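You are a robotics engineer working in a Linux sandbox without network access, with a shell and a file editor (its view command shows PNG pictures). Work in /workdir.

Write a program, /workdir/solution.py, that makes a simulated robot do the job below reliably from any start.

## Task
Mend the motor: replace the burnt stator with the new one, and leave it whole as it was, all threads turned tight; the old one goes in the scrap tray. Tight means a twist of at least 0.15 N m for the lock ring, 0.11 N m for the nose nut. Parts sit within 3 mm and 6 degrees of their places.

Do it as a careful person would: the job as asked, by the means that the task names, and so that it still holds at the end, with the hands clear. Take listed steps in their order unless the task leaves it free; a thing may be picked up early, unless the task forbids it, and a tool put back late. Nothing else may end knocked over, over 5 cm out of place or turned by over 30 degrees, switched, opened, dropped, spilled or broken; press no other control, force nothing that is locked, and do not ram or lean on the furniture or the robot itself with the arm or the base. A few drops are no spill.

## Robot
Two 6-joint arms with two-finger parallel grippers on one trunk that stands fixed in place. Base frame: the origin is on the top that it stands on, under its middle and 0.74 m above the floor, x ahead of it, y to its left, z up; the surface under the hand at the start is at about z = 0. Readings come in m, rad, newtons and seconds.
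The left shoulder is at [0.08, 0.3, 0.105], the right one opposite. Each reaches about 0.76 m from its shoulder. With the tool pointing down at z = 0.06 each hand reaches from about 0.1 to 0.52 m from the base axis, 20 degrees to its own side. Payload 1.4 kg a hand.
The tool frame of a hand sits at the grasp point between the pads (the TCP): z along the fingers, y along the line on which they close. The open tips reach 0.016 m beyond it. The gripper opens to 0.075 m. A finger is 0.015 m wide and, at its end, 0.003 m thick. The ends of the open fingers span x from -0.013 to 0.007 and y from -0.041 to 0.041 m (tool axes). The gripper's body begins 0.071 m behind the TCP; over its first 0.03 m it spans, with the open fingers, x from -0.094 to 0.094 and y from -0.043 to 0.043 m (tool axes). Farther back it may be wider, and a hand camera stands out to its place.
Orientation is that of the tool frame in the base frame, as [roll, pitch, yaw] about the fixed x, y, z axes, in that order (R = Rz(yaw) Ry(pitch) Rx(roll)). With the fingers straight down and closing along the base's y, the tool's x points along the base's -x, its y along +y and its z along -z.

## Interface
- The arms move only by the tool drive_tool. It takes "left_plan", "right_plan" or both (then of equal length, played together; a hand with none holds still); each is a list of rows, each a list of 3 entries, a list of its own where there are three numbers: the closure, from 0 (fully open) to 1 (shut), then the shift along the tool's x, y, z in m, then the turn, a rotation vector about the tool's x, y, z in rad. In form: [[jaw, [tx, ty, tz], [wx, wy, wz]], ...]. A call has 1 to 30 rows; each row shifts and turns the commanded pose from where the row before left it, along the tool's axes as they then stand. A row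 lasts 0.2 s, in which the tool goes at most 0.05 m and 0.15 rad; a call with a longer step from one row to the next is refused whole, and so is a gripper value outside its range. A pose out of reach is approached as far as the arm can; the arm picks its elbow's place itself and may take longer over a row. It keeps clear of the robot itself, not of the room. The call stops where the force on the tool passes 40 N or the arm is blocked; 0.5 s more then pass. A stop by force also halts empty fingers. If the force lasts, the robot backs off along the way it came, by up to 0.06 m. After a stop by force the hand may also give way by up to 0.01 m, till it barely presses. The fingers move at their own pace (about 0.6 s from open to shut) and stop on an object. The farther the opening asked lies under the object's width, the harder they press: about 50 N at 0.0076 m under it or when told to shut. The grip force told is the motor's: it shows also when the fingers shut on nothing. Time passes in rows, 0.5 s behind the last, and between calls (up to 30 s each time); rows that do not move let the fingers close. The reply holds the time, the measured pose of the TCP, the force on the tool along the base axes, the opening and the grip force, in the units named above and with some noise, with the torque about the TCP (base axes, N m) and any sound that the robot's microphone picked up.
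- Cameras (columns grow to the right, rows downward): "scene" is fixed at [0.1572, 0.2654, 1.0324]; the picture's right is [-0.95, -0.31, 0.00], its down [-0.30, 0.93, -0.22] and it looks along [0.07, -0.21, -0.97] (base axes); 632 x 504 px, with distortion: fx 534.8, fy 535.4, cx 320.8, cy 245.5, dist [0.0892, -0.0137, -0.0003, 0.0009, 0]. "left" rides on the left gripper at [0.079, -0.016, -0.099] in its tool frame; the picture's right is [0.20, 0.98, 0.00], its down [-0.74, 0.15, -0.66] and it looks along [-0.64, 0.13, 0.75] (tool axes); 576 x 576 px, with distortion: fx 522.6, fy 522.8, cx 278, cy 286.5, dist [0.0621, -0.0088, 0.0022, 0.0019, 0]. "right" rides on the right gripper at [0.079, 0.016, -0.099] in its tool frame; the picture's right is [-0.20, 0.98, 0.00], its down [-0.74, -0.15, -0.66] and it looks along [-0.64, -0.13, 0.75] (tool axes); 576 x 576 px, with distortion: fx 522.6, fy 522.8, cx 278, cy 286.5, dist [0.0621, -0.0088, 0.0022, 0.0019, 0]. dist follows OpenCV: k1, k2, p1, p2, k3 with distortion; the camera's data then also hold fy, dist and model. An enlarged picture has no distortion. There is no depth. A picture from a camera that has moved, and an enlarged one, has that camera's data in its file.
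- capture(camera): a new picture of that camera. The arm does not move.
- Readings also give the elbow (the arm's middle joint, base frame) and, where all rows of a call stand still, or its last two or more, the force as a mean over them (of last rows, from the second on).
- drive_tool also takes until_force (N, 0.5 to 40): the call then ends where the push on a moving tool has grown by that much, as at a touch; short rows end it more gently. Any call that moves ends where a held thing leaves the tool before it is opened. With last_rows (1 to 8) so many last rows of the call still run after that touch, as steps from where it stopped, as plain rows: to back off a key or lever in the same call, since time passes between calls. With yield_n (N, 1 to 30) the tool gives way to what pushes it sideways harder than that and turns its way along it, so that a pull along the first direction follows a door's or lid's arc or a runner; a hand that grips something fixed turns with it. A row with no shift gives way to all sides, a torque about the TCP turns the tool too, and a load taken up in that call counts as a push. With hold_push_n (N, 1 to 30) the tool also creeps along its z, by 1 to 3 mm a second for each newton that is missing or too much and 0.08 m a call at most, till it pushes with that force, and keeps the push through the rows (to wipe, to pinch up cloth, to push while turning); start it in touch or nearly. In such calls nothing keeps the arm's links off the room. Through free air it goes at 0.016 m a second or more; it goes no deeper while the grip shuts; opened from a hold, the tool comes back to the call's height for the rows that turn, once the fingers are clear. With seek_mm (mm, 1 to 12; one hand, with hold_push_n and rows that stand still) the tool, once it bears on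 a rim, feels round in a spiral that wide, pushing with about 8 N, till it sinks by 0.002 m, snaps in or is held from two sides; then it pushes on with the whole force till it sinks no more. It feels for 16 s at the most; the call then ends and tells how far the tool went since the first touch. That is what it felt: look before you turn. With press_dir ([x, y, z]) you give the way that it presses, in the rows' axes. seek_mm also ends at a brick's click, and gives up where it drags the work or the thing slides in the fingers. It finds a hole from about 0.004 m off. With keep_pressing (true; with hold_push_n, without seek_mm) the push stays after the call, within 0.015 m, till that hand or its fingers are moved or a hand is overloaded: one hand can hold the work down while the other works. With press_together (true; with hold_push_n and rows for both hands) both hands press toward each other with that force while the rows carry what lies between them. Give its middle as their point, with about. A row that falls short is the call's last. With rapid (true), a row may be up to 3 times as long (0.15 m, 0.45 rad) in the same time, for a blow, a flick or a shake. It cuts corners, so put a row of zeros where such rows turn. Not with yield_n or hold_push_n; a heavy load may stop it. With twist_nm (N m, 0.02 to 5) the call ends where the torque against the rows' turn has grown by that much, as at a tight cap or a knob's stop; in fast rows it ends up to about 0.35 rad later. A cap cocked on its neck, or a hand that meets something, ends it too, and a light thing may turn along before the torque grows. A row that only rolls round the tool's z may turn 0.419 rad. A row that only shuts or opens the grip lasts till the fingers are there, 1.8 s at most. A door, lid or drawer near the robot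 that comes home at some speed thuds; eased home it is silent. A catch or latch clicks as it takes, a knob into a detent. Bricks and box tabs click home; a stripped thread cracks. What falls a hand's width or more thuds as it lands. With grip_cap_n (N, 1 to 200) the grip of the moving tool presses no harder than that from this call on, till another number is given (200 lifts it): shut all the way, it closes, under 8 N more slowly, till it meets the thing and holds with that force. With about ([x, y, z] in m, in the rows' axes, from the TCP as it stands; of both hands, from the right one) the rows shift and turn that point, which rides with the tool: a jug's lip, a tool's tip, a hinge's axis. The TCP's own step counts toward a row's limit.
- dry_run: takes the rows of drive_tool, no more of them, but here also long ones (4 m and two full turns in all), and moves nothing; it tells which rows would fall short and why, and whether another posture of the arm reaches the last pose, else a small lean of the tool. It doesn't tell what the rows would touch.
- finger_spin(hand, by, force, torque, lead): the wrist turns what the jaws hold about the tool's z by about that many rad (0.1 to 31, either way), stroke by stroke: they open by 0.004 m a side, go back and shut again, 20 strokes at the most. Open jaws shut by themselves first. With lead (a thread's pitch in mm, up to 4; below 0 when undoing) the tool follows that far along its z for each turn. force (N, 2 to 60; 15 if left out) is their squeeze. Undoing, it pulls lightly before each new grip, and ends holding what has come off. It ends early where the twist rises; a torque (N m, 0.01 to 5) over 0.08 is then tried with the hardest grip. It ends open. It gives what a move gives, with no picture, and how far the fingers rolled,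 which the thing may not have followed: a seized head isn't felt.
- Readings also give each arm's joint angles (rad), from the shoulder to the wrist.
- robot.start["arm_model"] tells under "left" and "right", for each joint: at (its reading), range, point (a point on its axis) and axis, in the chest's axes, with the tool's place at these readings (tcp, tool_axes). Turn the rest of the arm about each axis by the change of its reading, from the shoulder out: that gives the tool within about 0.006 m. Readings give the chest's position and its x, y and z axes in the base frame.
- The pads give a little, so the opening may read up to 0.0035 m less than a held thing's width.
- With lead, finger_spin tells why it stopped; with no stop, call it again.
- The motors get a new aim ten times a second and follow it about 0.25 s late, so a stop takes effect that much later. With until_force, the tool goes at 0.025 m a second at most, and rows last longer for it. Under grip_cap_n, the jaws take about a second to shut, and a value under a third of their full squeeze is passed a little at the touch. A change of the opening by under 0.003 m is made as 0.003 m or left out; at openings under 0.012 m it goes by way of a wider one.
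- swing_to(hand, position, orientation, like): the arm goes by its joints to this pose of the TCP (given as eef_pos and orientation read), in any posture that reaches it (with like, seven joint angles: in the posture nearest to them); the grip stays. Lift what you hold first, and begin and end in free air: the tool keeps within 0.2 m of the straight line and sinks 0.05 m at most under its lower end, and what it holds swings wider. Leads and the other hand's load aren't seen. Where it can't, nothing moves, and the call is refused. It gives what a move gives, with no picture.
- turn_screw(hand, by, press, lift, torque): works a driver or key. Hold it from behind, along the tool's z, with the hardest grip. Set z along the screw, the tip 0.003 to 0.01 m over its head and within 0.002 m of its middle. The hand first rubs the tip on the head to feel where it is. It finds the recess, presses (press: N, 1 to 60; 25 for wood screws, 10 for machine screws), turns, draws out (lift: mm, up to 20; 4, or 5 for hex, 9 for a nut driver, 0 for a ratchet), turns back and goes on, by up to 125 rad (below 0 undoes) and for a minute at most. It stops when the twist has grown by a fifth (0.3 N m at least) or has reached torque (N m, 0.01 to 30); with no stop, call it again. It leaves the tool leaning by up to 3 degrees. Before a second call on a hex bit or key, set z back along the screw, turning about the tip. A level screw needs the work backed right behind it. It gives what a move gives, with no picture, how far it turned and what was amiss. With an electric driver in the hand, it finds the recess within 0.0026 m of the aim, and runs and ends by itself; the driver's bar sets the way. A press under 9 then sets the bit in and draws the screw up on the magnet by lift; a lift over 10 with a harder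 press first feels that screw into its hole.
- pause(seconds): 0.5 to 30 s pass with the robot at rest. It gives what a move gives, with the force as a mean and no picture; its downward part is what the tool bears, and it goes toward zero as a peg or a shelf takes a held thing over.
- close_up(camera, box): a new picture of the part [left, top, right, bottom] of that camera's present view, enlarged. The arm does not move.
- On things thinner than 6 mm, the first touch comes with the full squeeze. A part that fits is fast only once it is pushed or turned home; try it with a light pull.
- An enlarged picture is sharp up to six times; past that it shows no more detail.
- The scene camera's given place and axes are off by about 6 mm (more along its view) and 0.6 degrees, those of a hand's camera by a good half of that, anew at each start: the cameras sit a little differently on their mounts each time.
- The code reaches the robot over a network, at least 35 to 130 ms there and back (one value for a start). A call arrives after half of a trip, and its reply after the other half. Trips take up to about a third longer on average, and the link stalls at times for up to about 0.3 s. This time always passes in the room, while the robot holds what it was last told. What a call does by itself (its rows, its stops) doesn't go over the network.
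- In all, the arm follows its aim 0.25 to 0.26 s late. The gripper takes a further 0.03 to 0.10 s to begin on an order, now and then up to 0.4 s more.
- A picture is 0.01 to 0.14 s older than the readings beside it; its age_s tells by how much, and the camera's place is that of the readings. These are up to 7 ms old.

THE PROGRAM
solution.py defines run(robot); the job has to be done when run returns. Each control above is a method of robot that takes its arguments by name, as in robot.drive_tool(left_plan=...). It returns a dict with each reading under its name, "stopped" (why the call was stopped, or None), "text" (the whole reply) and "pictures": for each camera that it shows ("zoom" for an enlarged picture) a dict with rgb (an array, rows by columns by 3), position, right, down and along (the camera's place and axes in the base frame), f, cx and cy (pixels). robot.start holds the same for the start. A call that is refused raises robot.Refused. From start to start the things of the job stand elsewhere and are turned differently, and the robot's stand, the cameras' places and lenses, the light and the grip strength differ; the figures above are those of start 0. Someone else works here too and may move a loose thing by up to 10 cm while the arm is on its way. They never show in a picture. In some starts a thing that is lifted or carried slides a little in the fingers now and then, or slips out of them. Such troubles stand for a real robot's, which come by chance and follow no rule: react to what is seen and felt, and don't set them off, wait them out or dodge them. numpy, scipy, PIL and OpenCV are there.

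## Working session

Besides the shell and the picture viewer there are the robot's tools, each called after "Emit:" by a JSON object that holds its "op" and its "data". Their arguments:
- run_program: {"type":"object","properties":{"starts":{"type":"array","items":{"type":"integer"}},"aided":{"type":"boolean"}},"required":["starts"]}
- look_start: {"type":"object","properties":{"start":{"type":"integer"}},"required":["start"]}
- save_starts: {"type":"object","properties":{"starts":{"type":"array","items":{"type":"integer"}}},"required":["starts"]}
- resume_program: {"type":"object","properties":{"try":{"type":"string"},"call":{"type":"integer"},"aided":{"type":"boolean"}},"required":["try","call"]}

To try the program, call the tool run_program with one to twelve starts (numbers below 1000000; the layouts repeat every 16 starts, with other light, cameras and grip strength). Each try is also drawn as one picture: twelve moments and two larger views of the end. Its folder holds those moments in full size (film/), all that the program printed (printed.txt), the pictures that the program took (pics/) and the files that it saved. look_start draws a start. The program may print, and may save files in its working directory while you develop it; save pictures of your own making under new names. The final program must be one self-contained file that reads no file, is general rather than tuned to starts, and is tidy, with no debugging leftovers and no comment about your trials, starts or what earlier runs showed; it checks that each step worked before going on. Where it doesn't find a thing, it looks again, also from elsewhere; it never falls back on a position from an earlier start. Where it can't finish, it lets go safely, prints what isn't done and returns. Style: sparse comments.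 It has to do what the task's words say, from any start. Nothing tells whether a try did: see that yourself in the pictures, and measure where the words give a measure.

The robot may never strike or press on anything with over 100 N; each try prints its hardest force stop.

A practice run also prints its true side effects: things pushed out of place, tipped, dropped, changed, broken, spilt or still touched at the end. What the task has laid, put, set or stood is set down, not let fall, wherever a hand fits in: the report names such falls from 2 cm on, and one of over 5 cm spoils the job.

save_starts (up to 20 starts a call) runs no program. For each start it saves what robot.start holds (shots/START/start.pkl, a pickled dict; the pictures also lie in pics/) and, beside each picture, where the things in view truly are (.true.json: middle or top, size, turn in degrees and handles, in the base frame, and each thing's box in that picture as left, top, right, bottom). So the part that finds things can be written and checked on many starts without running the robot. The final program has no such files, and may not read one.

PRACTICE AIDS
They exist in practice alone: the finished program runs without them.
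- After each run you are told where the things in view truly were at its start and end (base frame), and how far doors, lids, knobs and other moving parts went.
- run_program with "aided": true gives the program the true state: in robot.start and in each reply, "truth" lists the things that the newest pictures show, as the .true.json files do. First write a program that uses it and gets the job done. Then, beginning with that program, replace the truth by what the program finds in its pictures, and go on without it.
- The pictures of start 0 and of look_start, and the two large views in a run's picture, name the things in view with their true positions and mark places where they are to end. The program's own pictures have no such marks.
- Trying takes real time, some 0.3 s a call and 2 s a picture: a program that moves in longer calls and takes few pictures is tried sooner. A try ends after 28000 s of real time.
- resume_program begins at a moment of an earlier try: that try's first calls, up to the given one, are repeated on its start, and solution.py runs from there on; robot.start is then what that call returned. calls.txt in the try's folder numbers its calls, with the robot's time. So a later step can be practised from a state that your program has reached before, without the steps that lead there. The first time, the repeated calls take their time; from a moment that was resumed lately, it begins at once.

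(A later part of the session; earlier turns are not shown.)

```bash
cd /workdir && cat src/30_hand.py; cat src/dev_tail.py mk.py
```

```text
# ---------------------------------------------------------------- the left hand

OPEN = 75 * MM
TIP = 16 * MM
CRUISE = 0.135


def tool_pose(reply):
    return frame(reply['left_eef_pos'], Rotation.from_euler('xyz', reply['left_orientation']).as_matrix())


def grip_pose(xy, z, yaw, lean):
    """Tool pose with the fingertips' lowest corner at height z and the upright through xy between the pads."""
    x = MM + 7 * MM * np.clip(lean, -0.45, 0.45)
    corner = 6 * MM if lean > 0 else -4 * MM
    T = hand_down((0, 0), 0, yaw, lean)
    return shifted(T, np.r_[xy, z + (corner - x) * np.sin(lean)] - apply(T, [x, 0, TIP]))


def backed(T, rise):
    """T drawn back along the fingers until it is higher by rise."""
    return shifted(T, T[:3, 2] * rise / T[2, 2])


class Hand:
    """Drives the left hand in true coordinates.

    A Kalman filter learns from the pictures how the true pose differs from the readings: joint offsets, sag,
    the camera's seat, and a local rest that fades as the hand travels. It holds the motor's place too.
    """
    OFFSET, SAG, SEAT, MOTOR = slice(0, 6), slice(6, 9), slice(9, 15), slice(15, 18)
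    LOCAL, SHIFT = slice(18, 24), slice(24, 27)
    SPREAD = np.r_[[0.035] * 5, 0.05, [0.03] * 3, [3 * MM] * 3, [0.006] * 3, 0.03, 0.03, 0.1,
                   [0.8 * MM] * 3, [0.002] * 3, [6 * MM] * 3]
    PLAY = 0.002
    LAG = np.array([2 * MM] * 3 + [0.012] * 3)

    def __init__(self, robot):
        self.robot = robot
        self.chain = Chain(robot.start)
        self.state = np.zeros(len(self.SPREAD))
        # Joint offsets mostly turn the tool: in the middle of the workspace their shift is trimmed away.
        middle, points, axes = self.chain.forward(self.chain.solve(hand_down((0.3, 0.2), 0.08, -0.4)))
        mix = np.eye(len(self.SPREAD))
        mix[self.SHIFT, self.OFFSET] = -np.cross(axes, middle[:3, 3] - points).T
        self.cov = mix @ np.diag(self.SPREAD ** 2) @ mix.T
        self.gain = None
        self.read = self.aim = tool_pose(robot.start)
        self.swivel = robot.start['left_joint angles'][0]
        self.mount = inverse(self.read) @ View(robot.start['pictures']['left']).given
        self.jaw = 0.0
        self.held = self.hold = None
        self.take(robot.start)

    def take(self, reply):
        before, self.read = self.read, tool_pose(reply)
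        self.q = np.array(reply['left_joint angles'])[Chain.JOINTS]
        self.swivel = np.clip(self.swivel, self.q[0] - self.PLAY, self.q[0] + self.PLAY)
        self.width, self.twist = reply['left_grip_width'], reply['left_torque'][2]
        moved = gap(self.read, before)
        keep = np.ones(len(self.state))
        keep[self.LOCAL] = np.exp(-(norm(moved[:3]) + 0.1 * norm(moved[3:])) / 0.15)
        self.state *= keep
        self.cov = self.cov * np.outer(keep, keep) + np.diag((1 - keep ** 2) * self.SPREAD ** 2)
        return reply

    def corrected(self, read, q, state, play=0.0):
        ideal, points, _ = self.chain.forward(q)
        dq = state[self.OFFSET].copy()
        dq[0] += play
        dq[1:4] += state[self.SAG] * (norm(points[4, :2] - points[1:4, :2], 1) - [0.3, 0.25, 0.04])
        bent = self.chain.forward(q + dq)[0] @ inverse(ideal) @ read
        return nudged(shifted(bent, state[self.SHIFT]), state[self.LOCAL])

    @property
    def pose(self):
        return self.corrected(self.read, self.q, self.state, self.swivel - self.q[0])

    @property
    def motor(self):
        x, y, yaw = self.state[self.MOTOR]
        return flat((x, y), yaw)

    def seat(self, state):
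        """The camera's pose in the tool frame."""
        return nudged(self.mount, state[self.SEAT])

    def as_read(self, T):
        """The reading at which the tool truly stands at T."""
        read = T
        for _ in range(2):
            q = self.chain.solve(read)
            if q is None:
                break
            read = read @ inverse(self.corrected(read, q, self.state)) @ T
        return read

    def margin(self, T):
        return self.chain.margin(self.as_read(T))

    def azimuth(self, xy):
        return bearing(xy[:2] - self.chain.base)

    # -- seeing

    def camera(self, view, state):
        return self.corrected(view.given @ inverse(self.mount), view.q, state, view.play) @ self.seat(state)

    def look(self):
        view = View(self.robot.capture(camera='left')['pictures']['left'], self.gain)
        self.gain = view.gain
        view.q, view.play = self.q, self.swivel - self.q[0]
        view.pose = self.camera(view, self.state)
        view.hidden = hand_mask(view, self.seat(self.state), self.width)
        return view

    def learn_seat(self, view):
        """Update the filter from where the fingertips show."""
        marks = tip_marks(self.width)
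        tips = [find_tip(view, at) for at in view.project(marks, self.mount)]
        if any(tip is None for tip in tips):
            return False

        def misses(state):
            return (view.project(marks, self.seat(state)) - tips).ravel()

        state = self.state
        for _ in range(3):
            H = jacobian(misses, state)
            gain = self.cov @ H.T @ np.linalg.inv(H @ self.cov @ H.T + 0.4 ** 2 * np.eye(4))
            state = self.state - gain @ (misses(state) + H @ (self.state - state))
        if abs(misses(state)).max() > 1.5 or norm(state[self.SEAT][:3]) > 14 * MM:
            return False
        self.state, self.cov = state, self.cov - gain @ H @ self.cov
        return True

    def learn_plate(self, view, rough=False):
        """Update the filter from the motor's plate in this picture."""
        def over_plate(state):
            x, y, yaw = state[self.MOTOR]
            return inverse(flat((x, y), yaw)) @ self.camera(view, state)

        camera = over_plate(self.state)
        H = jacobian(lambda state: gap(over_plate(state), camera), self.state)
        prior = H @ self.cov @ H.T + np.diag([0.15 * MM] * 3 + [0.0005] * 3) ** 2
        if rough:
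            x, y, yaw = self.state[self.MOTOR]
            found = PLATE_PATCH.find([view], (x, y), 0.06, yaw + np.arange(-0.2, 0.21, 0.025))
            fit = found and fit_plate(view, camera, prior, gap(inverse(found[0]) @ view.pose, camera), (24, 12, 6, 4))
        else:
            fit = fit_plate(view, camera, prior, np.zeros(6), (12, 6, 4))
        if not fit:
            return False
        gain = self.cov @ H.T @ np.linalg.inv(prior)
        seen, state = nudged(camera, fit[0]), self.state + gain @ fit[0]
        self.state = state + gain @ (gap(seen, over_plate(state)) - (fit[0] - H @ gain @ fit[0]))
        self.cov = self.cov - gain @ (prior - fit[1]) @ gain.T
        view.pose = self.camera(view, self.state)
        return True

    # -- moving

    def rows(self, poses):
        steps = (inverse(a) @ b for a, b in zip(poses, poses[1:]))
        return [[self.jaw, step[:3, 3].round(7).tolist(), rotvec(step[:3, :3]).round(7).tolist()] for step in steps]

    def drive(self, aims, step=0.035, swing=0.148, rest=0, **options):
        """Take the commanded pose through the aims, given as readings. True if the twist asked for ended it."""
        poses = [self.aim]
        for aim in aims:
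            start, d = poses[-1], gap(aim, poses[-1])
            count = int(np.ceil(max(norm(d[:3]) / step, norm(d[3:]) / swing, 1e-3)))
            poses += [nudged(start, d * (i + 1) / count) for i in range(count)]
        poses += poses[-1:] * rest
        for index in range(0, len(poses) - 1, 30):
            part = poses[index:index + 31]
            reply = self.take(self.robot.drive_tool(left_plan=self.rows(part), **options))
            stop, short = reply['stopped'], any('out of reach' in key for key in reply)
            self.aim = self.read if stop or short else part[-1]
            if self.held and not self.grips(self.held):
                self.held = None
                raise Mishap('the part slipped out of the fingers')
            if stop and 'twist_nm' in options and 'torque' in stop:
                return True
            if stop or norm(gap(self.aim, part[-1])[:3]) > 8 * MM:
                raise Mishap(stop or 'out of reach')
        return False

    def eased(self, T):
        """The reading for T, tipped outward if the wrist cannot bend that far."""
        read = self.as_read(T)
        across = np.cross(np.r_[heading(self.azimuth(T[:3, 3])), 0], UP)
        tipped = (nudged(read, np.r_[0, 0, 0, across * angle]) for angle in np.arange(0, 0.7, 0.04))
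        return next((pose for pose in tipped if self.chain.margin(pose) > 0.04), read)

    def move(self, *targets, **options):
        """Go through free air along true poses."""
        self.drive([self.eased(T) for T in targets], **options)
        self.aim = nudged(self.read, np.clip(gap(self.aim, self.read), -self.LAG, self.LAG))

    def shift(self, d, **options):
        """Shift the commanded pose, and tell how far the tool has risen."""
        before = self.pose[2, 3]
        self.drive([shifted(self.aim, d)], **options)
        return self.pose[2, 3] - before

    def come_down(self, target, heights):
        """Descend on a true pose in stages; each takes out the error that the joints' friction has left."""
        for height in heights:
            error = gap(shifted(target, UP * height), self.pose)
            self.drive([nudged(self.aim, error * [1, 1, 1, 0.7, 0.7, 0.7])], step=0.008)

    def stance(self, T):
        """Position, roll against the arm's bearing, and the two tilts of a pose."""
        tilt = np.cross(-UP, T[:3, 2])
        tilt *= np.arcsin(norm(tilt)) / max(norm(tilt), 1e-9)
        yaw = hand_yaw(turn(-tilt) @ T[:3, :3])
        return np.r_[T[:3, 3], wrap(yaw - self.azimuth(T[:3, 3])), (turn(UP * -yaw) @ tilt)[:2]]

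    def route(self, goal):
        """Poses that lead up, across and down to goal. The hand turns only well away from the robot's own posts."""
        base = self.chain.base

        def outward(s, least, az):
            return np.r_[base + max(norm(s[:2] - base), least) * heading(az), s[2:]]

        ends = [self.stance(T) for T in (self.pose, goal)]
        high = [np.r_[s[:2], max(s[2], CRUISE), s[3:]] for s in ends]
        free = [outward(s, 0.19, max(self.azimuth(s), -1.1 if norm(s[:2] - base) < 0.34 else -2)) for s in high]
        close = norm((ends[1] - ends[0])[:2]) < 0.025 and norm((ends[1] - ends[0])[3:]) < 0.1
        keys = ends if close else [ends[0], high[0], free[0], free[1], high[1], ends[1]]
        poses = []
        for a, b in zip(keys, keys[1:]):
            count = int(np.ceil(max(norm((b - a)[:3]) / 0.033, norm((b - a)[3:]) / 0.135) - 0.03))
            for s in np.linspace(a, b, count + 1)[1:]:
                s = outward(s, 0.19, self.azimuth(s)) if a is free[0] else s
                poses.append(frame(s[:3], turn(UP * (s[3] + self.azimuth(s))) @ turn([s[4], s[5], 0]) @ DOWN))
        return poses[:-1] + [goal]

    def travel(self, goal):
        self.move(*self.route(goal))

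    def can_reach(self, goal):
        """Whether the arm can get to goal, with some room to correct it there."""
        route = self.route(goal)
        route = route[::-(len(route) // 24 + 1)][::-1] + [shifted(goal, d * 4 * MM) for d in (X, Y, -X, -Y)]
        reply = self.robot.dry_run(left_plan=self.rows([self.aim] + [self.eased(T) for T in route]))
        return not any('fall short' in key for key in reply)

    # -- gripping

    def grips(self, kind):
        return -3.5 * MM < self.width - 2 * kind.radius < 1.5 * MM

    def open(self, width):
        self.held, self.jaw = None, float(np.clip(1 - width / OPEN, 0, 1))
        self.drive([self.aim])

    def shut(self, kind, pose, force):
        """Close on a part that stands at pose."""
        self.jaw = 1.0
        self.drive([self.aim], grip_cap_n=force)
        if not self.grips(kind):
            raise Mishap('the fingers missed the ' + kind.name)
        self.held, self.hold = kind, inverse(self.pose) @ pose
        self.hold[1, 3] = 0

    @property
    def lean(self):
        """The lean at which the held part stands upright."""
        return np.arctan2(-self.hold[0, 2], -self.hold[2, 2])

    @property
    def foot(self):
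        return (self.pose @ self.hold)[2, 3]

    def carry_pose(self, xy, z, yaw):
        """Tool pose at which the held part stands upright with its foot at xy and z."""
        T = hand_down((0, 0), 0, yaw, self.lean)
        return shifted(T, np.r_[xy, z] - apply(T, self.hold[:3, 3]))


import pickle as _pk, time as _tm, io as _io, base64 as _b64, zlib as _zl, sys as _sys
np.set_printoptions(linewidth=220, suppress=True, precision=1)
_LOG = []
_TXT = []
_CK = {}
_VIEWS = []
_P = []
_J = []
_RESUME = None
_KINDS = ('NUT', 'WASHER', 'PROPELLER', 'BELL', 'SPACER', 'RING', 'OLD', 'NEW', 'TRAY')
_DEPTH = [0]


def say(*a):
    _TXT.append('#%d t%d ' % ((_P[0].n, _P[0].clock) if _P else (0, 0)) + ' ' * _DEPTH[0] + ' '.join(('%.2f' % x) if isinstance(x, float) else str(x) for x in a))


class _Pick(_pk.Pickler):
    def persistent_id(s, o):
        if isinstance(o, _Proxy): return 'robot'
        if isinstance(o, (Kind, Patch)): return next(k for k in _KINDS if globals()[k] is o)
        if isinstance(o, type) and o.__module__ == _Proxy.__module__ and globals().get(o.__name__) is o: return o.__name__


class _Unpick(_pk.Unpickler):
    def persistent_load(s, k):
        return _P[0] if k == 'robot' else globals()[k]


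def _dump(obj):
    b = _io.BytesIO(); _Pick(b, 4).dump(obj); return _zl.compress(b.getvalue())


def checkpoint(tag, obj):
    _CK[tag] = (_P[0].n, _dump((_P[0].n, _P[0].truth, obj)))


def truth(name):
    t = _P[0].truth.get('long propeller' if name == 'propeller' else name)
    return t and '{%s z%s yaw %s tilt %s n%d}' % (t['centre'][:2], t['foot_top_z'][0], t['yaw'], t['tilt'], t['n'])


class _Proxy:
    def __init__(s, robot):
        s._r = robot; s.start = robot.start; s.Refused = robot.Refused; s.n = 0; s.truth = {}; s.clock = 0
        s._keep('start', {}, robot.start)

    def _keep(s, name, kw, r):
        s.clock = r.get('clock', s.clock)
        for t in r.get('truth', []):
            if 'centre' in t: s.truth[t['name']] = dict(t, n=s.n)
        _LOG.append((s.n, name, kw, {k: (v if k != 'pictures' else {c: {a: b for a, b in p.items() if a != 'rgb'} for c, p in v.items()}) for k, v in r.items()}))

    def __getattr__(s, name):
        f = getattr(s._r, name)

        def g(**kw):
            r = f(**kw); s.n += 1; s._keep(name, kw, r)
            extra = [l for l in r['text'].split('\n') if l and not l.startswith(('left_', 'right_', 'chest', 'clock', 'left joints', 'truth', 'stops so far', 'every row'))]
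            if name not in ('capture', 'close_up') and (r.get('stopped') or extra):
                say('!!', name, str(extra)[:230])
            return r
        return g


def _short(x):
    if isinstance(x, Kind): return x.name.split()[-1]
    if isinstance(x, np.ndarray) and x.shape == (4, 4): return 'T%s tilt %.0f yaw %.0f' % (x[:3, 3] * 1e3, np.degrees(np.arccos(min(1, abs(x[2, 2])))), bearing(x[:2, 0]) / DEG)
    if isinstance(x, np.ndarray) and x.shape == (2,): return str(x * 1e3)
    if isinstance(x, (bool, np.bool_)) or x is None: return str(x)
    if isinstance(x, (float, int)): return '%.4g' % x
    if isinstance(x, tuple) and len(x) < 4: return '(' + ' '.join(_short(v) for v in x) + ')'
    return '.'


def _state():
    h = _J[0].hand; s = h.stance(h.pose)
    t = '| tcp%s r%.2f l%.2f w%.1f' % (np.r_[s[:2] - h.motor[:2, 3], s[2]] * 1e3, s[3], -s[5], h.width * 1e3)
    if h.held: t += ' foot%s hold%s %.1f' % (((h.pose @ h.hold)[:3, 3] - h.motor[:3, 3]) * 1e3, h.hold[:3, 3] * 1e3, h.lean / DEG)
    return t + ' tw%.2f' % h.twist


def _trace(cls, name, enter=False, state=True, real=False):
    f = getattr(cls, name)

    def g(self, *a, **kw):
        head = name + '(' + ' '.join(_short(x) for x in a) + ')'
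        if enter: say(head); _DEPTH[0] += 1
        try:
            r = f(self, *a, **kw)
        except (Mishap, Trouble) as e:
            if not getattr(e, 'told', 0): say('** %s in %s: %s' % (type(e).__name__, head, str(e)[:150]), _state()); e.told = 1
            raise
        finally:
            if enter: _DEPTH[0] -= 1
        if not enter: say(head, '->', _short(r), _state() if state else '', (truth(a[0].name) or '') if real and isinstance(a[0], Kind) else '')
        return r
    setattr(cls, name, g)


for _n in 'survey take_off put_on recover search fetch pick park scrap offer unscrew screw_on retire'.split(): _trace(Job, _n, True)
for _n in 'twirl comes_away measure press tighten set_down'.split(): _trace(Job, _n)
_trace(Hand, 'shut'); _trace(Hand, 'learn_seat', state=False)
_trace(Bench, 'sight', state=False, real=True); _trace(Bench, 'level_on_shaft', state=False, real=True); _trace(Edges, 'fit', state=False)
_look, _learn, _persist, _scene = Hand.look, Hand.learn_plate, Job.persist, Job.scene


def _keepview(h, v, tag):
    v.rec = dict(n=_P[0].n, tag=tag, name=_J[0].todo[0][1].name if _J[0].todo else None, rgb=np.clip(v.rgb / v.gain + 0.5, 0, 255).astype(np.uint8), gain=v.gain, f=v.f, c=v.c, k=v.k, pose=v.pose, given=v.given, q=h.q, play=h.swivel - h.q[0], tool=h.pose, motor=h.motor, width=h.width, hold=h.hold if h.held else None, truth=dict(_P[0].truth))
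    _VIEWS.append(v.rec); return v


def _learn2(h, v, *a):
    before = h.pose; ok = _learn(h, v, *a); d = gap(h.pose, before)
    v.rec.update(pose=v.pose, tool=h.pose, motor=h.motor)
    if not ok or a or norm(d[:3]) > 1.2 * MM: say('plate', ok, d * ([1e3] * 3 + [57.3] * 3), h.state[h.MOTOR] * [1e3, 1e3, 57.3])
    return ok


def _persist2(job, step, kind):
    checkpoint(job.todo[0][0].split()[1] + '_' + kind.name.split()[-1], job)
    return _persist(job, step, kind)


Hand.look = lambda h: _keepview(h, _look(h), _sys._getframe(1).f_code.co_name)
Job.scene = lambda job: _keepview(job.hand, _scene(job), 'scene')
Hand.learn_plate, Job.persist = _learn2, _persist2
_init = Job.__init__
Job.__init__ = lambda job, robot: (_J.append(job), _init(job, robot))[1]
_run = run


def run(robot):
    p = _Proxy(robot); _P.append(p); t = _tm.time(); c = _tm.process_time()
    try:
        if _RESUME:
            p.n, p.truth, job = _Unpick(_io.BytesIO(_zl.decompress(_b64.b64decode(_RESUME)))).load()
            _J.append(job)
            if 'resume' in globals(): resume(p, job)
            else: job.mend(); job.retire()
        else:
            _run(p)
    except Exception:
        import traceback; say(traceback.format_exc()); print(traceback.format_exc()[-600:])
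    finally:
        say('real', round(_tm.time() - t), 'cpu', round(_tm.process_time() - c), 'calls', p.n)
        if _J: checkpoint('end', _J[0])
        _pk.dump(_LOG, open('log.pkl', 'wb')); _pk.dump(_CK, open('ck.pkl', 'wb')); open('say.txt', 'w').write('\n'.join(_TXT) + '\n')
        for v in _VIEWS: v['rgb'] = cv2.imencode('.jpg', v['rgb'], [cv2.IMWRITE_JPEG_QUALITY, 97])[1] if 0 else None
        _pk.dump(_VIEWS, open('views.pkl', 'wb'))
# usage: mk.py "files" [run tag]
import sys,pickle,base64,ast
src=''.join(open('/workdir/src/'+f+'.py').read() for f in sys.argv[1].split())+open('/workdir/src/dev_tail.py').read()
if len(sys.argv)>2:
    n,b=pickle.load(open('/workdir/runs/%s/ck.pkl'%sys.argv[2],'rb'))[sys.argv[3]]
    src=src.replace('_RESUME = None','_RESUME = %r'%base64.b64encode(b).decode());print('resume at call',n)
ast.parse(src);open('/workdir/solution.py','w').write(src)
```

```bash
cd /workdir && sed -n 1,330p src/40_job.py
```

```text
# ---------------------------------------------------------------- what stands on the table

LEANS = np.arange(-6, 9) * 0.075
ROLLS = np.arange(-10, 11) * 0.195
LIGHT, FIRM, HARD = 25, 35, 200
TRAY_FLOOR = 4 * MM


def middle(kind, pose):
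    return apply(pose, UP * kind.height / 2)


def lowest(kind, pose):
    rise = min(abs(pose[2, 2]), 1.0)
    return pose[2, 3] + (kind.section @ [-np.sqrt(1 - rise ** 2), pose[2, 2]]).min()


def is_upright(pose):
    return pose[2, 2] > np.cos(0.1)


def opening(kind):
    return min(OPEN, 2 * kind.radius + 20 * MM)


class Bench:
    """What is known of the things on the table."""
    MAP = cells(0.32) + [0.22, 0.32, 0]

    def __init__(self, hand):
        self.hand = hand
        self.stack = {kind: kind.seat for kind in (NUT, WASHER, PROPELLER, BELL, SPACER, RING, OLD)}
        self.places = {}
        self.tray = self.leaflet = None
        self.blades = 0.0
        self.bare = np.zeros(self.MAP.shape[:2], bool)

    @property
    def axis(self):
        return self.hand.motor[:2, 3]

    def solids(self, but=None):
        """Upright prisms: pose, half sides, corner radius and height."""
        motor = self.hand.motor
        solids = [(motor, PLATE[:2], 0, PLATE[2]), (motor, 0, 25.5 * MM, OLD.seat), (motor, 0, 4 * MM, SHAFT_TIP)]
        stacked = {kind: flat(self.axis, self.blades, z) for kind, z in self.stack.items()}
        for kind, pose in {**self.places, **stacked}.items():
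            centre = middle(kind, pose)
            prism = (flat(centre, bearing(pose[:2, 0])), *(((0.113, 0), 14 * MM) if kind is PROPELLER else (0, kind.radius)))
            if kind is not but:
                solids.append((*prism, 2 * centre[2] - lowest(kind, pose)))
        return solids

    def in_tray(self, points):
        """How far the points lie inside the tray's rim."""
        return -beyond(apply(inverse(self.tray), points), TRAY.half, TRAY.radius)

    def off_leaflet(self, points):
        """How far the points lie before or beside the leaflet's sloping face."""
        if self.leaflet is None:
            return np.ones(1)
        x, y, z = apply(inverse(self.leaflet), points).T
        return np.maximum(abs(x) - 0.215, 0.342 * z - 0.94 * (y + LEAFLET.half[1]))

    def clearance(self, points, but=None, floor=-1.0):
        """The least distance from the points to anything that rises above floor."""
        z = points[:, 2]
        gaps = [np.maximum(beyond(apply(inverse(pose), points), half, radius), z - top)
                for pose, half, radius, top in self.solids(but) if top > floor + 4 * MM]
        if self.tray is not None:
            gaps.append(np.maximum(abs(self.in_tray(points) - 3 * MM) - 4 * MM, z - 25 * MM))
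        return min(np.min(gaps, initial=1.0), self.off_leaflet(points).min())

    def rests(self, kind, spot, eye):
        """Where a part that shows at this spot of the table may rest: on the mat, in the tray or on the motor."""
        seen, solids = spot[:3, 3] + UP * kind.patch.level, self.solids(kind)
        for floor in sorted({0.0, TRAY_FLOOR} | {top for *_, top in solids if top < SHAFT_TIP}):
            point = seen + (eye - seen) * floor / (eye - seen)[2]
            under = [top for pose, half, radius, top in solids if beyond(apply(inverse(pose), point), half, radius) < 0]
            in_tray = self.tray is not None and self.in_tray(point) > 0
            if max(under + [TRAY_FLOOR * in_tray]) == floor:
                yield frame([*point[:2], floor], spot[:3, :3])

    def sight(self, kind, view, near, reach):
        """The pose of a loose part, or of the tray, within reach of a place in this view; None if it is not there."""
        if kind is TRAY:
            return next(iter(TRAY.find([view], near, reach, HALF_TURN)), None)
        edges = Edges(view)
        for spot in kind.patch.find([view], near, reach, HALF_TURN if kind is PROPELLER else (0.0,), count=3):
            match, pose = max((edges.lying(kind, rest) for rest in self.rests(kind, spot, view.pose[:3, 3])),
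                              key=first, default=(0, None))
            if match > 0.33:
                return self.along_blades([view], pose) if kind is PROPELLER else pose
        return None

    @staticmethod
    def along_blades(views, pose, swing=6):
        """The propeller's pose with its x axis turned onto the blades."""
        yaws = bearing(pose[:2, 0]) + np.arange(-swing, swing + 0.1) * DEG
        found = PROPELLER.patch.find(views, pose[:2, 3], CELL / 4, yaws, pose[2, 3])
        return found[0] if found else pose

    def level_on_shaft(self, kind, view):
        """The height of the part's foot if this view shows it on the shaft, else None."""
        rises = np.arange(-3 * MM, SHAFT_TIP + MM - kind.seat, MM / 2)
        shifts = (lattice(X, Y, MM) + UP * rises[:, None, None]).reshape(-1, 3)
        match, pose = Edges(view).fit(kind, [flat(self.axis, 0, kind.seat)], shifts, [0.5 * MM, 0.5 * MM, 2 * MM] + [0.005] * 3)
        outline = cv2.convexHull(view.project(apply(pose, kind.contour(apply(inverse(pose), view.pose[:3, 3]))[0])).astype(np.int32))
        inside = (cv2.fillConvexPoly(np.zeros(view.hidden.shape, np.uint8), outline, 1) > 0) & ~view.hidden
        return pose[2, 3] if match > 0.25 and kind.colour(view.rgb[inside]).mean() > 0.15 else None

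    def free_spots(self, kind, rolls, now):
        """Places and hand yaws for laying a part on bare mat, those near the motor and the present roll first."""
        room = ndimage.distance_transform_edt(np.pad(self.bare, 1))[1:-1, 1:-1] * CELL
        outline = np.linspace(-0.115, 0.115, 17) if kind is PROPELLER else np.zeros(1)
        spots = [(self.hand.chain.base + r * heading(az), az + roll, abs(roll - now))
                 for r in np.arange(0.2, 0.38, 0.02) for az in np.arange(-0.9, 1.3, 0.07) for roll in rolls]
        for xy, yaw, _ in sorted(spots, key=lambda spot: norm(spot[0] - self.axis) + 0.04 * spot[2]):
            points = np.r_[xy, 0] + np.r_[heading(yaw), 0] * outline[:, None]
            index = np.clip(np.round((points - self.MAP[0, 0])[:, :2] / CELL), 0, len(room) - 1).astype(int)
            if room[tuple(index.T)].min() > kind.radius + 30 * MM and self.clearance(points, kind) > kind.radius + 35 * MM:
                yield xy, yaw


# ---------------------------------------------------------------- the job

NEAR_SWEEP = [(0.19, az, 0.19, 0, 0.2) for az in (0.8, 0.4, 0, -0.4, -0.8, -1.15)]
FAR_SWEEP = [(0.25, az, 0.24, 0, 0.5) for az in (-1.1, -0.7, -0.3, 0.1, 0.5, 0.9)]
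INNER_SWEEP = [(0.19, az, 0.15, roll, 0) for az, roll in ((0.4, 1.5), (0.4, -1.5), (-0.4, -1.5), (-1.1, -1.5))]


class Job:
    def __init__(self, robot):
        self.robot, self.hand = robot, Hand(robot)
        self.bench = Bench(self.hand)
        self.scene_shift = np.zeros(3)
        self.todo = [('take off', kind) for kind in self.bench.stack]
        self.todo += [('put on', kind) for kind in (NEW, RING, SPACER, BELL, PROPELLER, WASHER, NUT)]

    def mend(self):
        while self.todo:
            verb, kind = self.todo[0]
            self.persist(self.take_off if verb == 'take off' else self.put_on, kind)
            self.todo.pop(0)

    def persist(self, step, kind):
        for attempt in range(9):
            try:
                if attempt:
                    self.recover(kind)
                return step(kind)
            except Mishap as mishap:
                reason = str(mishap)
        raise Trouble(reason)

    def recover(self, kind):
        """Find out where the part is after a mishap."""
        hand, bench = self.hand, self.bench
        if hand.held and kind not in bench.stack:
            return
        here = hand.pose[:2, 3]
        hand.open(opening(kind))
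        if kind in bench.stack or norm(here - bench.axis) < 0.05:
            if self.inspect(kind):
                return
        self.search(kind, bench.places[kind][:2, 3] if kind in bench.places else here)

    def retire(self):
        """Put down what is held and take the hand clear."""
        hand = self.hand
        kind = hand.held
        try:
            if kind and kind not in self.bench.stack:
                self.park(kind)
        except (Mishap, Trouble):
            pass
        hand.open(OPEN)
        hand.travel(hand_down(hand.chain.base + [0.26, 0], 0.15, 0))

    # -- looking round

    def scene(self):
        view = View(self.robot.capture(camera='scene')['pictures']['scene'])
        view.pose = shifted(view.given, self.scene_shift)
        return view

    def sweep(self, lookouts):
        hand = self.hand
        for r, az, z, roll, lean in lookouts:
            pose = self.choose([hand_down(hand.chain.base + r * heading(az), z, az + roll, lean)], OPEN, spare=0.0)
            if pose is not None:
                hand.travel(pose)
                yield hand.look()

    def watch(self, xy, rolls=(0, 0.8, -0.8, 1.5, -1.5)):
        """A view from above a place, or None if the arm cannot get there."""
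        hand, az = self.hand, self.hand.azimuth(xy)
        pose = self.choose((backed(grip_pose(xy - 0.025 * heading(az + roll), 0, az + roll, lean), CRUISE - TIP + 5 * MM)
                            for roll in rolls for lean in (0, 0.15, 0.3, 0.45, -0.2)), hand.width, spare=0.04)
        if pose is None:
            return None
        hand.travel(pose)
        return hand.look()

    def survey(self):
        hand, bench = self.hand, self.bench
        scene, views, seated, found = self.scene(), [], False, False
        for lookouts in (NEAR_SWEEP, FAR_SWEEP, INNER_SWEEP):
            for view in self.sweep(lookouts):
                views.append(view)
                seated = seated or hand.learn_seat(view)
            found = found or self.find_motor(views) or self.find_motor([scene])
            if seated and found:
                break
        else:
            raise Trouble('the fingertips or the motor cannot be made out')
        close = [view for view in (self.watch(bench.axis, [roll]) for roll in (-0.9, 0.9, 0.0)) if view and hand.learn_plate(view, True)]
        for view in views + close:
            view.pose = hand.camera(view, hand.state)
        yaw = hand.state[hand.MOTOR][2]
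        for plate in PLATE_PATCH.find([scene], bench.axis, 0.03, [yaw]):
            self.scene_shift = hand.motor[:3, 3] - plate[:3, 3]
            scene.pose = shifted(scene.given, self.scene_shift)
        views += close + [scene]
        bench.blades = bearing(bench.along_blades(views[:-1], flat(bench.axis, yaw, PROPELLER.seat), 90)[:2, 0])
        bench.bare = cv2.blur(laid_flat(views, is_mat, bench.MAP)[0], (3, 3)) > 0.25
        bench.leaflet = next(iter(LEAFLET.find(views, (0.48, 0), 0.25, np.arange(-200, -40, 4) * DEG)), None)
        bench.tray = next(iter(TRAY.find(views, (0.25, 0.05), 0.3, HALF_TURN)), None)
        spots = self.spots(NEW, views)
        self.search(NEW, spots[0] if spots else None)

    def find_motor(self, views):
        hand = self.hand
        for plate in PLATE_PATCH.find(views, hand.chain.base + 0.33 * heading(-0.4), 0.25, HALF_TURN, count=2):
            hand.state[hand.MOTOR] = *plate[:2, 3], bearing(plate[:2, 0])
            if any(view and hand.learn_plate(view, True) for view in (self.watch(plate[:2, 3], [roll]) for roll in (0, 0.9))):
                return True
        return False

    def spots(self, kind, views):
        """Places within the arm's reach where the views show the colour and size of a thing."""
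        patch, base = TRAY if kind is TRAY else kind.patch, self.hand.chain.base
        yaws = HALF_TURN[::3] if kind in (TRAY, PROPELLER) else (0.0,)
        found = (pose[:3, 3] for pose in patch.find(views, base + [0.15, -0.1], 0.45, yaws, count=6))
        return [at[:2] for at in found if 0.09 < norm(at[:2] - base) < 0.55 and self.bench.off_leaflet(at) > 0][:3]

    def guesses(self, kind, near):
        if near is not None:
            yield near
        yield from self.spots(kind, [self.scene()])
        for view in self.sweep(NEAR_SWEEP + FAR_SWEEP + INNER_SWEEP):
            yield from self.spots(kind, [view])
        yield from self.spots(kind, [self.scene()])

    def search(self, kind, near):
        """Look for a loose part or the tray until it is seen from above."""
        bench, tried = self.bench, []
        bench.places.pop(kind, None)
        for guess in self.guesses(kind, near):
            if all(norm(guess - xy) > 15 * MM for xy in tried):
                tried.append(guess)
                view = self.watch(guess)
                pose = view and bench.sight(kind, view, guess, 0.12)
                if pose is not None and kind is TRAY:
                    bench.tray = pose
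                    return
                if pose is not None:
                    bench.places[kind] = pose
                    return
        raise Trouble('the %s cannot be found' % ('scrap tray' if kind is TRAY else kind.name))

    def choose(self, poses, width, but=None, floor=-1.0, spare=0.1):
        """The first of the tool poses that is clear of everything and within reach; tight fits come last."""
        hand, points, tight = self.hand, hand_points(width), []
        for pose in poses:
            at = apply(pose, points)
            room = min(self.bench.clearance(at, but, floor), at[points[:, 2] < -0.06, 2].min())
            if 2 * MM < room <= 12 * MM:
                tight.append((-room, pose))
            elif room > 12 * MM and hand.margin(pose) > spare and hand.can_reach(pose):
                return pose
        tight = (pose for _, pose in sorted(tight, key=first))
        return next((pose for pose in tight if hand.margin(pose) > spare and hand.can_reach(pose)), None)

    # -- on the table

    def fetch(self, kind):
        """Pick a part up so that it can go on the shaft; one that lies badly is first stood on a better spot."""
        for _ in range(4):
            leans = {lean: cost for cost, _, lean in reversed(self.shaft_grips(kind))}
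            if is_upright(self.bench.places[kind]) and self.pick(kind, leans):
                return
            self.pick_anyhow(kind)
            self.park(kind)
        raise Trouble('the %s cannot be stood upright' % kind.name)

    def pick_anyhow(self, kind):
        if not self.pick(kind, {lean: abs(lean) for lean in np.arange(-8, 9) * 0.075}):
            raise Trouble('the %s lies out of reach' % kind.name)

    def pick(self, kind, leans):
        """Take a loose part with one of the leans, which come with their costs. False if no grip is possible."""
        hand, bench = self.hand, self.bench
        pose = bench.places[kind]
        az, liked = hand.azimuth(pose[:2, 3]), 1.2 if kind.turns else 0.0
        on_side = abs(pose[2, 2]) < 0.6

        def aim(pose, yaw, lean):
            if on_side or kind is PROPELLER:
                yaw += wrap(bearing(pose[:2, 2 if on_side else 0]) - yaw, np.pi)
            return grip_pose(middle(kind, pose)[:2], lowest(kind, pose) + (0.7 * MM if on_side else kind.tips - 0.7 * MM), yaw, lean)

        def hold(pose, tool):
            hold = inverse(tool) @ pose
            flip = frame(UP * kind.height, DOWN)
            return hold @ flip if kind.two_way and hold[2, 2] > 0 else hold

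        options = []
        for yaw in az + (np.array([-np.pi / 2, np.pi / 2]) if on_side or kind is PROPELLER else ROLLS):
            for lean, cost in leans.items():
                tool = aim(pose, yaw, lean)
                cost = hold(pose, tool)[2, 2] if on_side else cost + 0.1 * abs(wrap(hand_yaw(tool) - az) - liked)
                options.append((cost, tool))
        if hand.width < opening(kind) - 3 * MM or hand.width > opening(kind) + 3 * MM:
            hand.open(opening(kind))
        tool = self.choose((tool for _, tool in sorted(options, key=first)), opening(kind), kind, lowest(kind, pose))
        if tool is None:
            return False
```

```bash
cd /workdir && sed -n 330,640p src/40_job.py; cat src/exp8.py
```

```text
            return False
        yaw, lean = hand_yaw(tool), -hand.stance(tool)[5]
        for rise, go in ((0.045, hand.travel), (0.012, hand.move)):
            go(backed(tool, rise))
            seen = bench.sight(kind, hand.look(), middle(kind, pose)[:2], 0.02)
            if seen is None or abs(abs(seen[2, 2]) - abs(pose[2, 2])) > 0.4:
                raise Mishap('the %s is not where it was' % kind.name)
            pose = bench.places[kind] = seen
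            tool = aim(pose, yaw, lean)
        hand.come_down(tool, (5 * MM, 0))
        hand.shut(kind, hand.pose @ hold(pose, hand.pose), LIGHT)
        del bench.places[kind]
        hand.shift(UP * 12 * MM, step=0.01)
        return True

    def rest_pose(self, xy, floor, yaw, lean):
        """Tool pose at which the held part, or else a fingertip, just touches the floor at xy."""
        hand = self.hand
        tool = hand_down((0, 0), 0, yaw, lean)
        low = min(lowest(hand.held, tool @ hand.hold), apply(tool, FINGER[:, 0])[:, 2].min() + 0.5 * MM)
        return shifted(tool, np.r_[xy - middle(hand.held, tool @ hand.hold)[:2], floor - low])

    def park(self, kind):
        """Stand the held part on bare mat. If it cannot be righted yet, lay it so that the next grip can."""
        hand = self.hand
        lean, roll = hand.lean, hand.stance(hand.pose)[3]
        if abs(lean) > 1.25:
            lean -= np.sign(lean) * np.pi / 2
        rolls = (-1.5, 1.5) if abs(hand.lean) > 0.65 else ROLLS[::2]
        spots = self.bench.free_spots(kind, rolls, roll)
        tool = self.choose((self.rest_pose(xy, 0, yaw, np.clip(lean, -0.65, 0.65)) for xy, yaw in spots), opening(kind))
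        if tool is None:
            raise Trouble('there is no room for the ' + kind.name)
        self.set_down(kind, tool, opening(kind))

    def scrap(self, kind):
        hand, bench = self.hand, self.bench
        self.search(TRAY, None if bench.tray is None else bench.tray[:2, 3])
        xy, width = bench.tray[:2, 3], 2 * kind.radius + 12 * MM
        options = sorted((abs(tip) + 0.1 * abs(roll), roll, tip) for roll in ROLLS for tip in (0, 0.15, 0.3, -0.15, -0.3))
        lean = wrap(hand.lean, np.pi / 2)
        tool = self.choose((self.rest_pose(xy, TRAY_FLOOR, hand.azimuth(xy) + roll, lean + tip) for _, roll, tip in options), width)
        if tool is None:
            raise Trouble('the scrap tray is out of reach')
        hand.travel(backed(tool, 0.05))
        tray = bench.sight(TRAY, hand.look(), xy, 0.03)
        if tray is None or norm(tray[:2, 3] - xy) > 12 * MM:
            raise Mishap('the scrap tray is not where it was')
        self.set_down(kind, tool, width)
        if bench.in_tray(middle(kind, bench.places[kind])) < 15 * MM:
            raise Mishap('the %s is not in the tray' % kind.name)

    def set_down(self, kind, tool, width):
        """Lower the held part until it bears, let go and see that it stands there."""
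        hand, bench = self.hand, self.bench
        hand.travel(shifted(tool, UP * 12 * MM))
        for step in np.array([14, 4, 4, 4]) * MM:
            if hand.shift(UP * -step, step=0.005) > 2 * MM - step:
                break
        pose = hand.pose @ hand.hold
        if hand.pose[2, 3] - tool[2, 3] > 10 * MM:
            bench.bare[norm(bench.MAP - pose[:3, 3], 2) < 0.05] = False
            raise Mishap('something lies in the way')
        hand.drive([hand.read])
        hand.open(width)
        bench.places[kind] = pose
        hand.move(backed(hand.pose, 0.03))
        seen = bench.sight(kind, hand.look(), middle(kind, pose)[:2], 0.02)
        if seen is None:
            raise Mishap('the %s did not stay where it was put' % kind.name)
        bench.places[kind] = seen

    # -- on the shaft

    def within_reach(self, kind, z, rolls, lean):
        axis = self.bench.axis
        return all(self.hand.margin(grip_pose(axis, z + kind.tips, self.hand.azimuth(axis) + roll, lean)) > 0.06 for roll in rolls)

    def stroke(self, kind, lean):
        """How far the hand can turn a threaded part to either side."""
        z = kind.seat + kind.turns * PITCH + 5 * MM
        return next((half for half in np.arange(1.95, 0.5, -0.15) if self.within_reach(kind, z, np.array([1, -1, 0, 0.5]) * half, lean)), 0)

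    def shaft_grips(self, kind, leans=LEANS):
        """Cost, roll and lean of the grips with which a part can go up and down the shaft, the cheapest first."""
        blades = wrap(self.bench.blades - self.hand.azimuth(self.bench.axis), np.pi)
        rolls = (blades, blades - np.sign(blades) * np.pi) if kind is PROPELLER else (0, 1.5, -1.5)
        grips = []
        for lean in leans:
            roll = next((roll for roll in rolls if self.within_reach(kind, SHAFT_TIP + 12 * MM, [roll], lean)), None)
            half = self.stroke(kind, lean) if kind.turns and roll is not None else 2
            if roll is not None and half:
                grips.append((abs(lean) + 0.05 * abs(roll) + 2 - half, roll, lean))
        return sorted(grips)

    def inspect(self, kind, grip=None):
        """Look at the part on the shaft from just above, with open fingers. False if it is not there."""
        hand, bench = self.hand, self.bench
        if grip is None:
            grips = self.shaft_grips(kind)
            if not grips:
                raise Trouble('the motor is out of reach')
            grip = grips[0][1:]
        if abs(hand.width - opening(kind)) > 3 * MM:
            hand.open(opening(kind))
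        for rise in (8 * MM, 20 * MM):
            hand.travel(grip_pose(bench.axis, kind.seat + kind.height + rise, hand.azimuth(bench.axis) + grip[0], grip[1]))
            view = hand.look()
            hand.learn_plate(view)
            level = bench.level_on_shaft(kind, view)
            if level is not None:
                bench.places.pop(kind, None)
                bench.stack[kind] = kind.seat if abs(level - kind.seat) < 2 * MM else level
                return True
        bench.stack.pop(kind, None)
        return False

    def grasp(self, kind, force, roll=None):
        """Close on a part on the shaft, from just above it or after a stroke."""
        hand, bench = self.hand, self.bench
        now, lean = hand.stance(hand.pose)[[3, 5]] * [1, -1]
        az, z = hand.azimuth(bench.axis), bench.stack[kind]
        now, lean = wrap(hand_yaw(hand.pose) - az), LEANS[abs(LEANS - lean).argmin()]
        if roll is None:
            roll = now
        else:
            rolls = np.linspace(now, roll, int(abs(roll - now) / 0.27) + 2)
            hand.move(*(grip_pose(bench.axis, z + kind.tips + 4 * MM, az + a, lean) for a in rolls), swing=0.3, rest=1, rapid=True)
            hand.learn_plate(hand.look())
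        hand.come_down(grip_pose(bench.axis, z + kind.tips, az + roll, lean), (3 * MM, 0) if roll == now else (0,))
        hand.shut(kind, flat(bench.axis, az + roll, z), force)

    def twirl(self, roll, bias, **options):
        """Turn the held part along its thread to this roll, bearing up or down by bias. True if it came tight."""
        hand, axis = self.hand, self.bench.axis
        az, foot = hand.azimuth(axis), hand.foot
        now = wrap(hand_yaw(hand.pose) - az)
        rolls = np.linspace(now, roll, int(abs(roll - now) / 0.14) + 2)[1:]
        poses = (hand.carry_pose(axis, foot + bias + (a - now) / (2 * np.pi) * PITCH, az + a) for a in rolls)
        tight = hand.drive([hand.as_read(pose) for pose in poses], **options)
        kind = hand.held
        level = self.bench.stack[kind] + (wrap(hand_yaw(hand.pose) - az) - now) / (2 * np.pi) * PITCH
        self.bench.stack[kind] = np.clip(level, kind.seat, kind.seat + kind.turns * PITCH)
        return tight

    def comes_away(self, foot):
        """Pull lightly at the held part: whether it rises clear of the height that its thread would keep it at."""
        hand = self.hand
        hand.shift(UP * (foot + 12 * MM - hand.foot - (hand.aim - hand.read)[2, 3]), step=0.006)
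        if hand.foot > foot + 4 * MM:
            return True
        hand.drive([hand.read])
        return False

    def take_off(self, kind):
        hand, bench = self.hand, self.bench
        if kind in bench.stack:
            if not self.inspect(kind):
                raise Mishap('the %s is not on the shaft' % kind.name)
            if kind.turns:
                self.unscrew(kind)
            else:
                self.grasp(kind, LIGHT)
            del bench.stack[kind]
            yaw = hand_yaw(hand.pose)
            hand.move(*(hand.carry_pose(bench.axis, z, yaw) for z in np.linspace(hand.foot, SHAFT_TIP + 12 * MM, 4)[1:]), step=0.015)
        elif not hand.held:
            if kind is OLD and bench.tray is not None and bench.in_tray(middle(kind, bench.places[kind])) > 15 * MM:
                return
            self.pick_anyhow(kind)
        if kind is OLD:
            self.scrap(kind)
        else:
            self.park(kind)

    def unscrew(self, kind):
        hand = self.hand
        half = self.stroke(kind, -hand.stance(hand.pose)[5])
        for _ in range(int(kind.turns * np.pi / half) + 5):
            self.grasp(kind, HARD, -half)
            foot = hand.foot + half / np.pi * PITCH
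            self.twirl(half, 2 * MM)
            if self.comes_away(foot):
                return
            hand.open(opening(kind))
        raise Trouble('the %s does not come off' % kind.name)

    def put_on(self, kind):
        hand, bench = self.hand, self.bench
        start = kind.seat + kind.turns * PITCH
        if kind not in bench.stack:
            if not hand.held:
                self.fetch(kind)
            self.offer(kind)
        elif bench.stack[kind] > start + 2 * MM:
            self.grasp(kind, LIGHT)
            self.press(start)
        if kind.turns:
            self.screw_on(kind)
        elif hand.held:
            hand.drive([hand.read])
        grip = wrap(hand_yaw(hand.pose) - hand.azimuth(bench.axis)), -hand.stance(hand.pose)[5]
        hand.open(opening(kind))
        if not self.inspect(kind, grip) or bench.stack[kind] != kind.seat:
            raise Mishap('the %s is not home' % kind.name)

    def measure(self):
        """See where the shaft is and how the part sits in the fingers."""
        hand = self.hand
        view = hand.look()
        hand.learn_plate(view)
        tool = hand.pose
        match, pose = Edges(view).fit(hand.held, [tool @ hand.hold], lattice(tool[:3, 0], tool[:3, 2], 7 * MM),
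                                      [2 * MM, 0.5 * MM, 2 * MM, 0.005, 0.015, 0.005], tool[:3, :3])
        if match > 0.3:
            hand.hold = inverse(tool) @ pose

    def offer(self, kind):
        """Slide the held part down the shaft, to its seat or to the start of its thread."""
        hand, bench = self.hand, self.bench
        grips = self.shaft_grips(kind, [hand.lean]) if abs(hand.lean) < 0.7 else []
        if not grips:
            self.park(kind)
            raise Mishap('the %s needs another grip' % kind.name)
        roll = grips[0][1]
        if kind.turns:
            rolls = np.arange(self.stroke(kind, hand.lean), 0, -0.15)
            roll = next((a for a in rolls if self.within_reach(kind, SHAFT_TIP + 10 * MM, [a], hand.lean)), roll)
        yaw = hand.azimuth(bench.axis) + roll
        if kind is PROPELLER:
            yaw -= wrap(bearing((hand.pose @ hand.hold)[:2, 0]) - hand_yaw(hand.pose), np.pi)
        hand.travel(hand.carry_pose(bench.axis, SHAFT_TIP + 10 * MM, yaw))
        self.measure()
        if kind.mouth < SHAFT_TIP:
            hand.come_down(hand.carry_pose(bench.axis, SHAFT_TIP, yaw), [3 * MM])
            hand.move(hand.carry_pose(bench.axis, kind.mouth + 10 * MM, yaw), step=0.012)
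            self.measure()
        hand.come_down(hand.carry_pose(bench.axis, kind.mouth, yaw), (6 * MM, 3.5 * MM, 1.5 * MM))
        start = kind.seat + kind.turns * PITCH
        if start < kind.mouth - 9 * MM:
            self.press(kind.mouth - 5 * MM)
        self.press(start)
        bench.stack[kind] = start

    def press(self, z):
        """Push the held part down the shaft to height z; if it catches, feel round for the way in."""
        hand = self.hand
        hand.come_down(hand.carry_pose(self.bench.axis, z, hand_yaw(hand.pose)), [-3.5 * MM])
        for radius in (2.5 * MM, 4.5 * MM, None):
            if hand.foot > z + 1.5 * MM:
                self.measure()
            if hand.foot < z + 1.5 * MM:
                return
            if radius:
                circle = [np.r_[heading(a) * radius, 0] for a in np.linspace(0, 2 * np.pi, 11)]
                hand.drive([shifted(hand.aim, d) for d in circle] + [hand.aim], step=0.003)
        raise Mishap('the %s does not go down the shaft' % hand.held.name)

    def screw_on(self, kind):
        hand, bench = self.hand, self.bench
        half, fresh = self.stroke(kind, -hand.stance(hand.pose)[5]), hand.held
        if not half:
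            raise Mishap('the hand cannot turn here')
        for _ in range(int(kind.turns * np.pi / half) + 5):
            if not hand.held:
                self.grasp(kind, FIRM, half)
            tight = self.twirl(-half, -4 * MM if fresh else -2 * MM, twist_nm=kind.twist + 0.04)
            if fresh and self.comes_away(hand.foot):
                del bench.stack[kind]
                raise Mishap('the thread of the %s did not catch' % kind.name)
            fresh = False
            hand.drive([hand.read])
            hand.open(opening(kind))
            if tight and self.tighten(kind):
                return
        raise Trouble('the %s does not come tight' % kind.name)

    def tighten(self, kind):
        """Wind the part up against its seat to about twice the twist asked for. False if it turns freely."""
        hand, axis = self.hand, self.bench.axis
        self.grasp(kind, HARD, 0.4)
        yaw, foot = hand_yaw(hand.pose), hand.foot
        for angle in np.arange(0.025, 0.6, 0.025):
            hand.drive([hand.as_read(hand.carry_pose(axis, foot, yaw - angle))], rest=2)
            if hand.twist > 2 * kind.twist + 0.02:
                return True
        hand.open(opening(kind))
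        return False


def run(robot):
    job = Job(robot)
    try:
        job.survey()
        job.mend()
    except (Mishap, Trouble, robot.Refused) as trouble:
        print('Stopped: %s. Not done: %s.' % (trouble, ', '.join('%s the %s' % (verb, kind.name) for verb, kind in job.todo)))
    try:
        job.retire()
    except (Mishap, robot.Refused) as trouble:
        print('The hand is not drawn back: %s.' % trouble)


def run(robot):
    job = Job(robot); job.survey(); b = job.bench
    say('motor', job.hand.state[15:18] * [1e3, 1e3, 57.3], truth('nose nut'), 'blades', b.blades / DEG, 'shift', job.scene_shift * 1e3)
    say('leaflet', _short(b.leaflet), truth('leaflet')); say('tray', _short(b.tray), truth('scrap tray'))
    job.fetch(NEW); job.park(NEW)
```

```bash
cd /workdir && cut -c1-200 runs/019_start19/say.txt | head -50; ls runs/019_start19 runs/019_start19/pics | head -50
```

```text
#0 t0 survey()
#4 t2  learn_seat(.) -> False  
#7 t4  learn_seat(.) -> True  
#22 t12  plate True [-1.3 -0.3  0.7 -0.9 -1.2  0. ] [283.5 140.8  44. ]
#25 t15  plate True [ 0.3 -0.5 -0.2  0.6 -0.7 -0. ] [285.4 142.3  44. ]
#28 t19  plate True [-1.   0.5  0.4 -0.6  0.2 -0.5] [288.7 136.8  43.8]
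#31 t21  plate True [-0.8  0.4  0.  -0.  -0.1  0.7] [289.  137.1  44.3]
#31 t21  search(stator [136.3 212.1])
#81 t60   ** Trouble in search(stator [136.3 212.1]): the new stator cannot be found | tcp[-140.4   -4.7  150. ] r-1.51 l0.00 w74.9 tw-0.02
#81 t60 Traceback (most recent call last):
  File "solution.py", line 1680, in run
    _run(p)
    ~~~~^^^
  File "solution.py", line 1533, in run
    job = Job(robot); job.survey(); b = job.bench
                      ~~~~~~~~~~^^
  File "solution.py", line 1628, in g
    r = f(self, *a, **kw)
  File "solution.py", line 1131, in survey
    self.search(NEW, spots[0] if spots else None)
    ~~~~~~~~~~~^^^^^^^^^^^^^^^^^^^^^^^^^^^^^^^^^^
  File "solution.py", line 1628, in g
    r = f(self, *a, **kw)
  File "solution.py", line 1171, in search
    raise Trouble('the %s cannot be found' % ('scrap tray' if kind is TRAY else kind.name))
<run_path>.Trouble: the new stator cannot be found

#81 t60 real 99 cpu 9 calls 81
runs/019_start19:
calls.txt
ck.pkl
film
film.png
log.pkl
pics
printed.txt
say.txt
solution.py
views.pkl

runs/019_start19/pics:
000_left.json
000_left.png
000_right.json
000_right.png
000_scene.json
000_scene.png
001_scene.json
001_scene.png
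004_left.json
004_left.png
007_left.json
007_left.png
011_left.json
011_left.png
014_left.json
014_left.png
017_left.json
017_left.png
020_left.json
020_left.png
024_left.json
024_left.png
027_left.json
027_left.png
031_left.json
031_left.png
034_left.json
034_left.png
035_scene.json
035_scene.png
038_left.json
038_left.png
042_left.json
042_left.png
045_left.json
045_left.png
048_left.json
```

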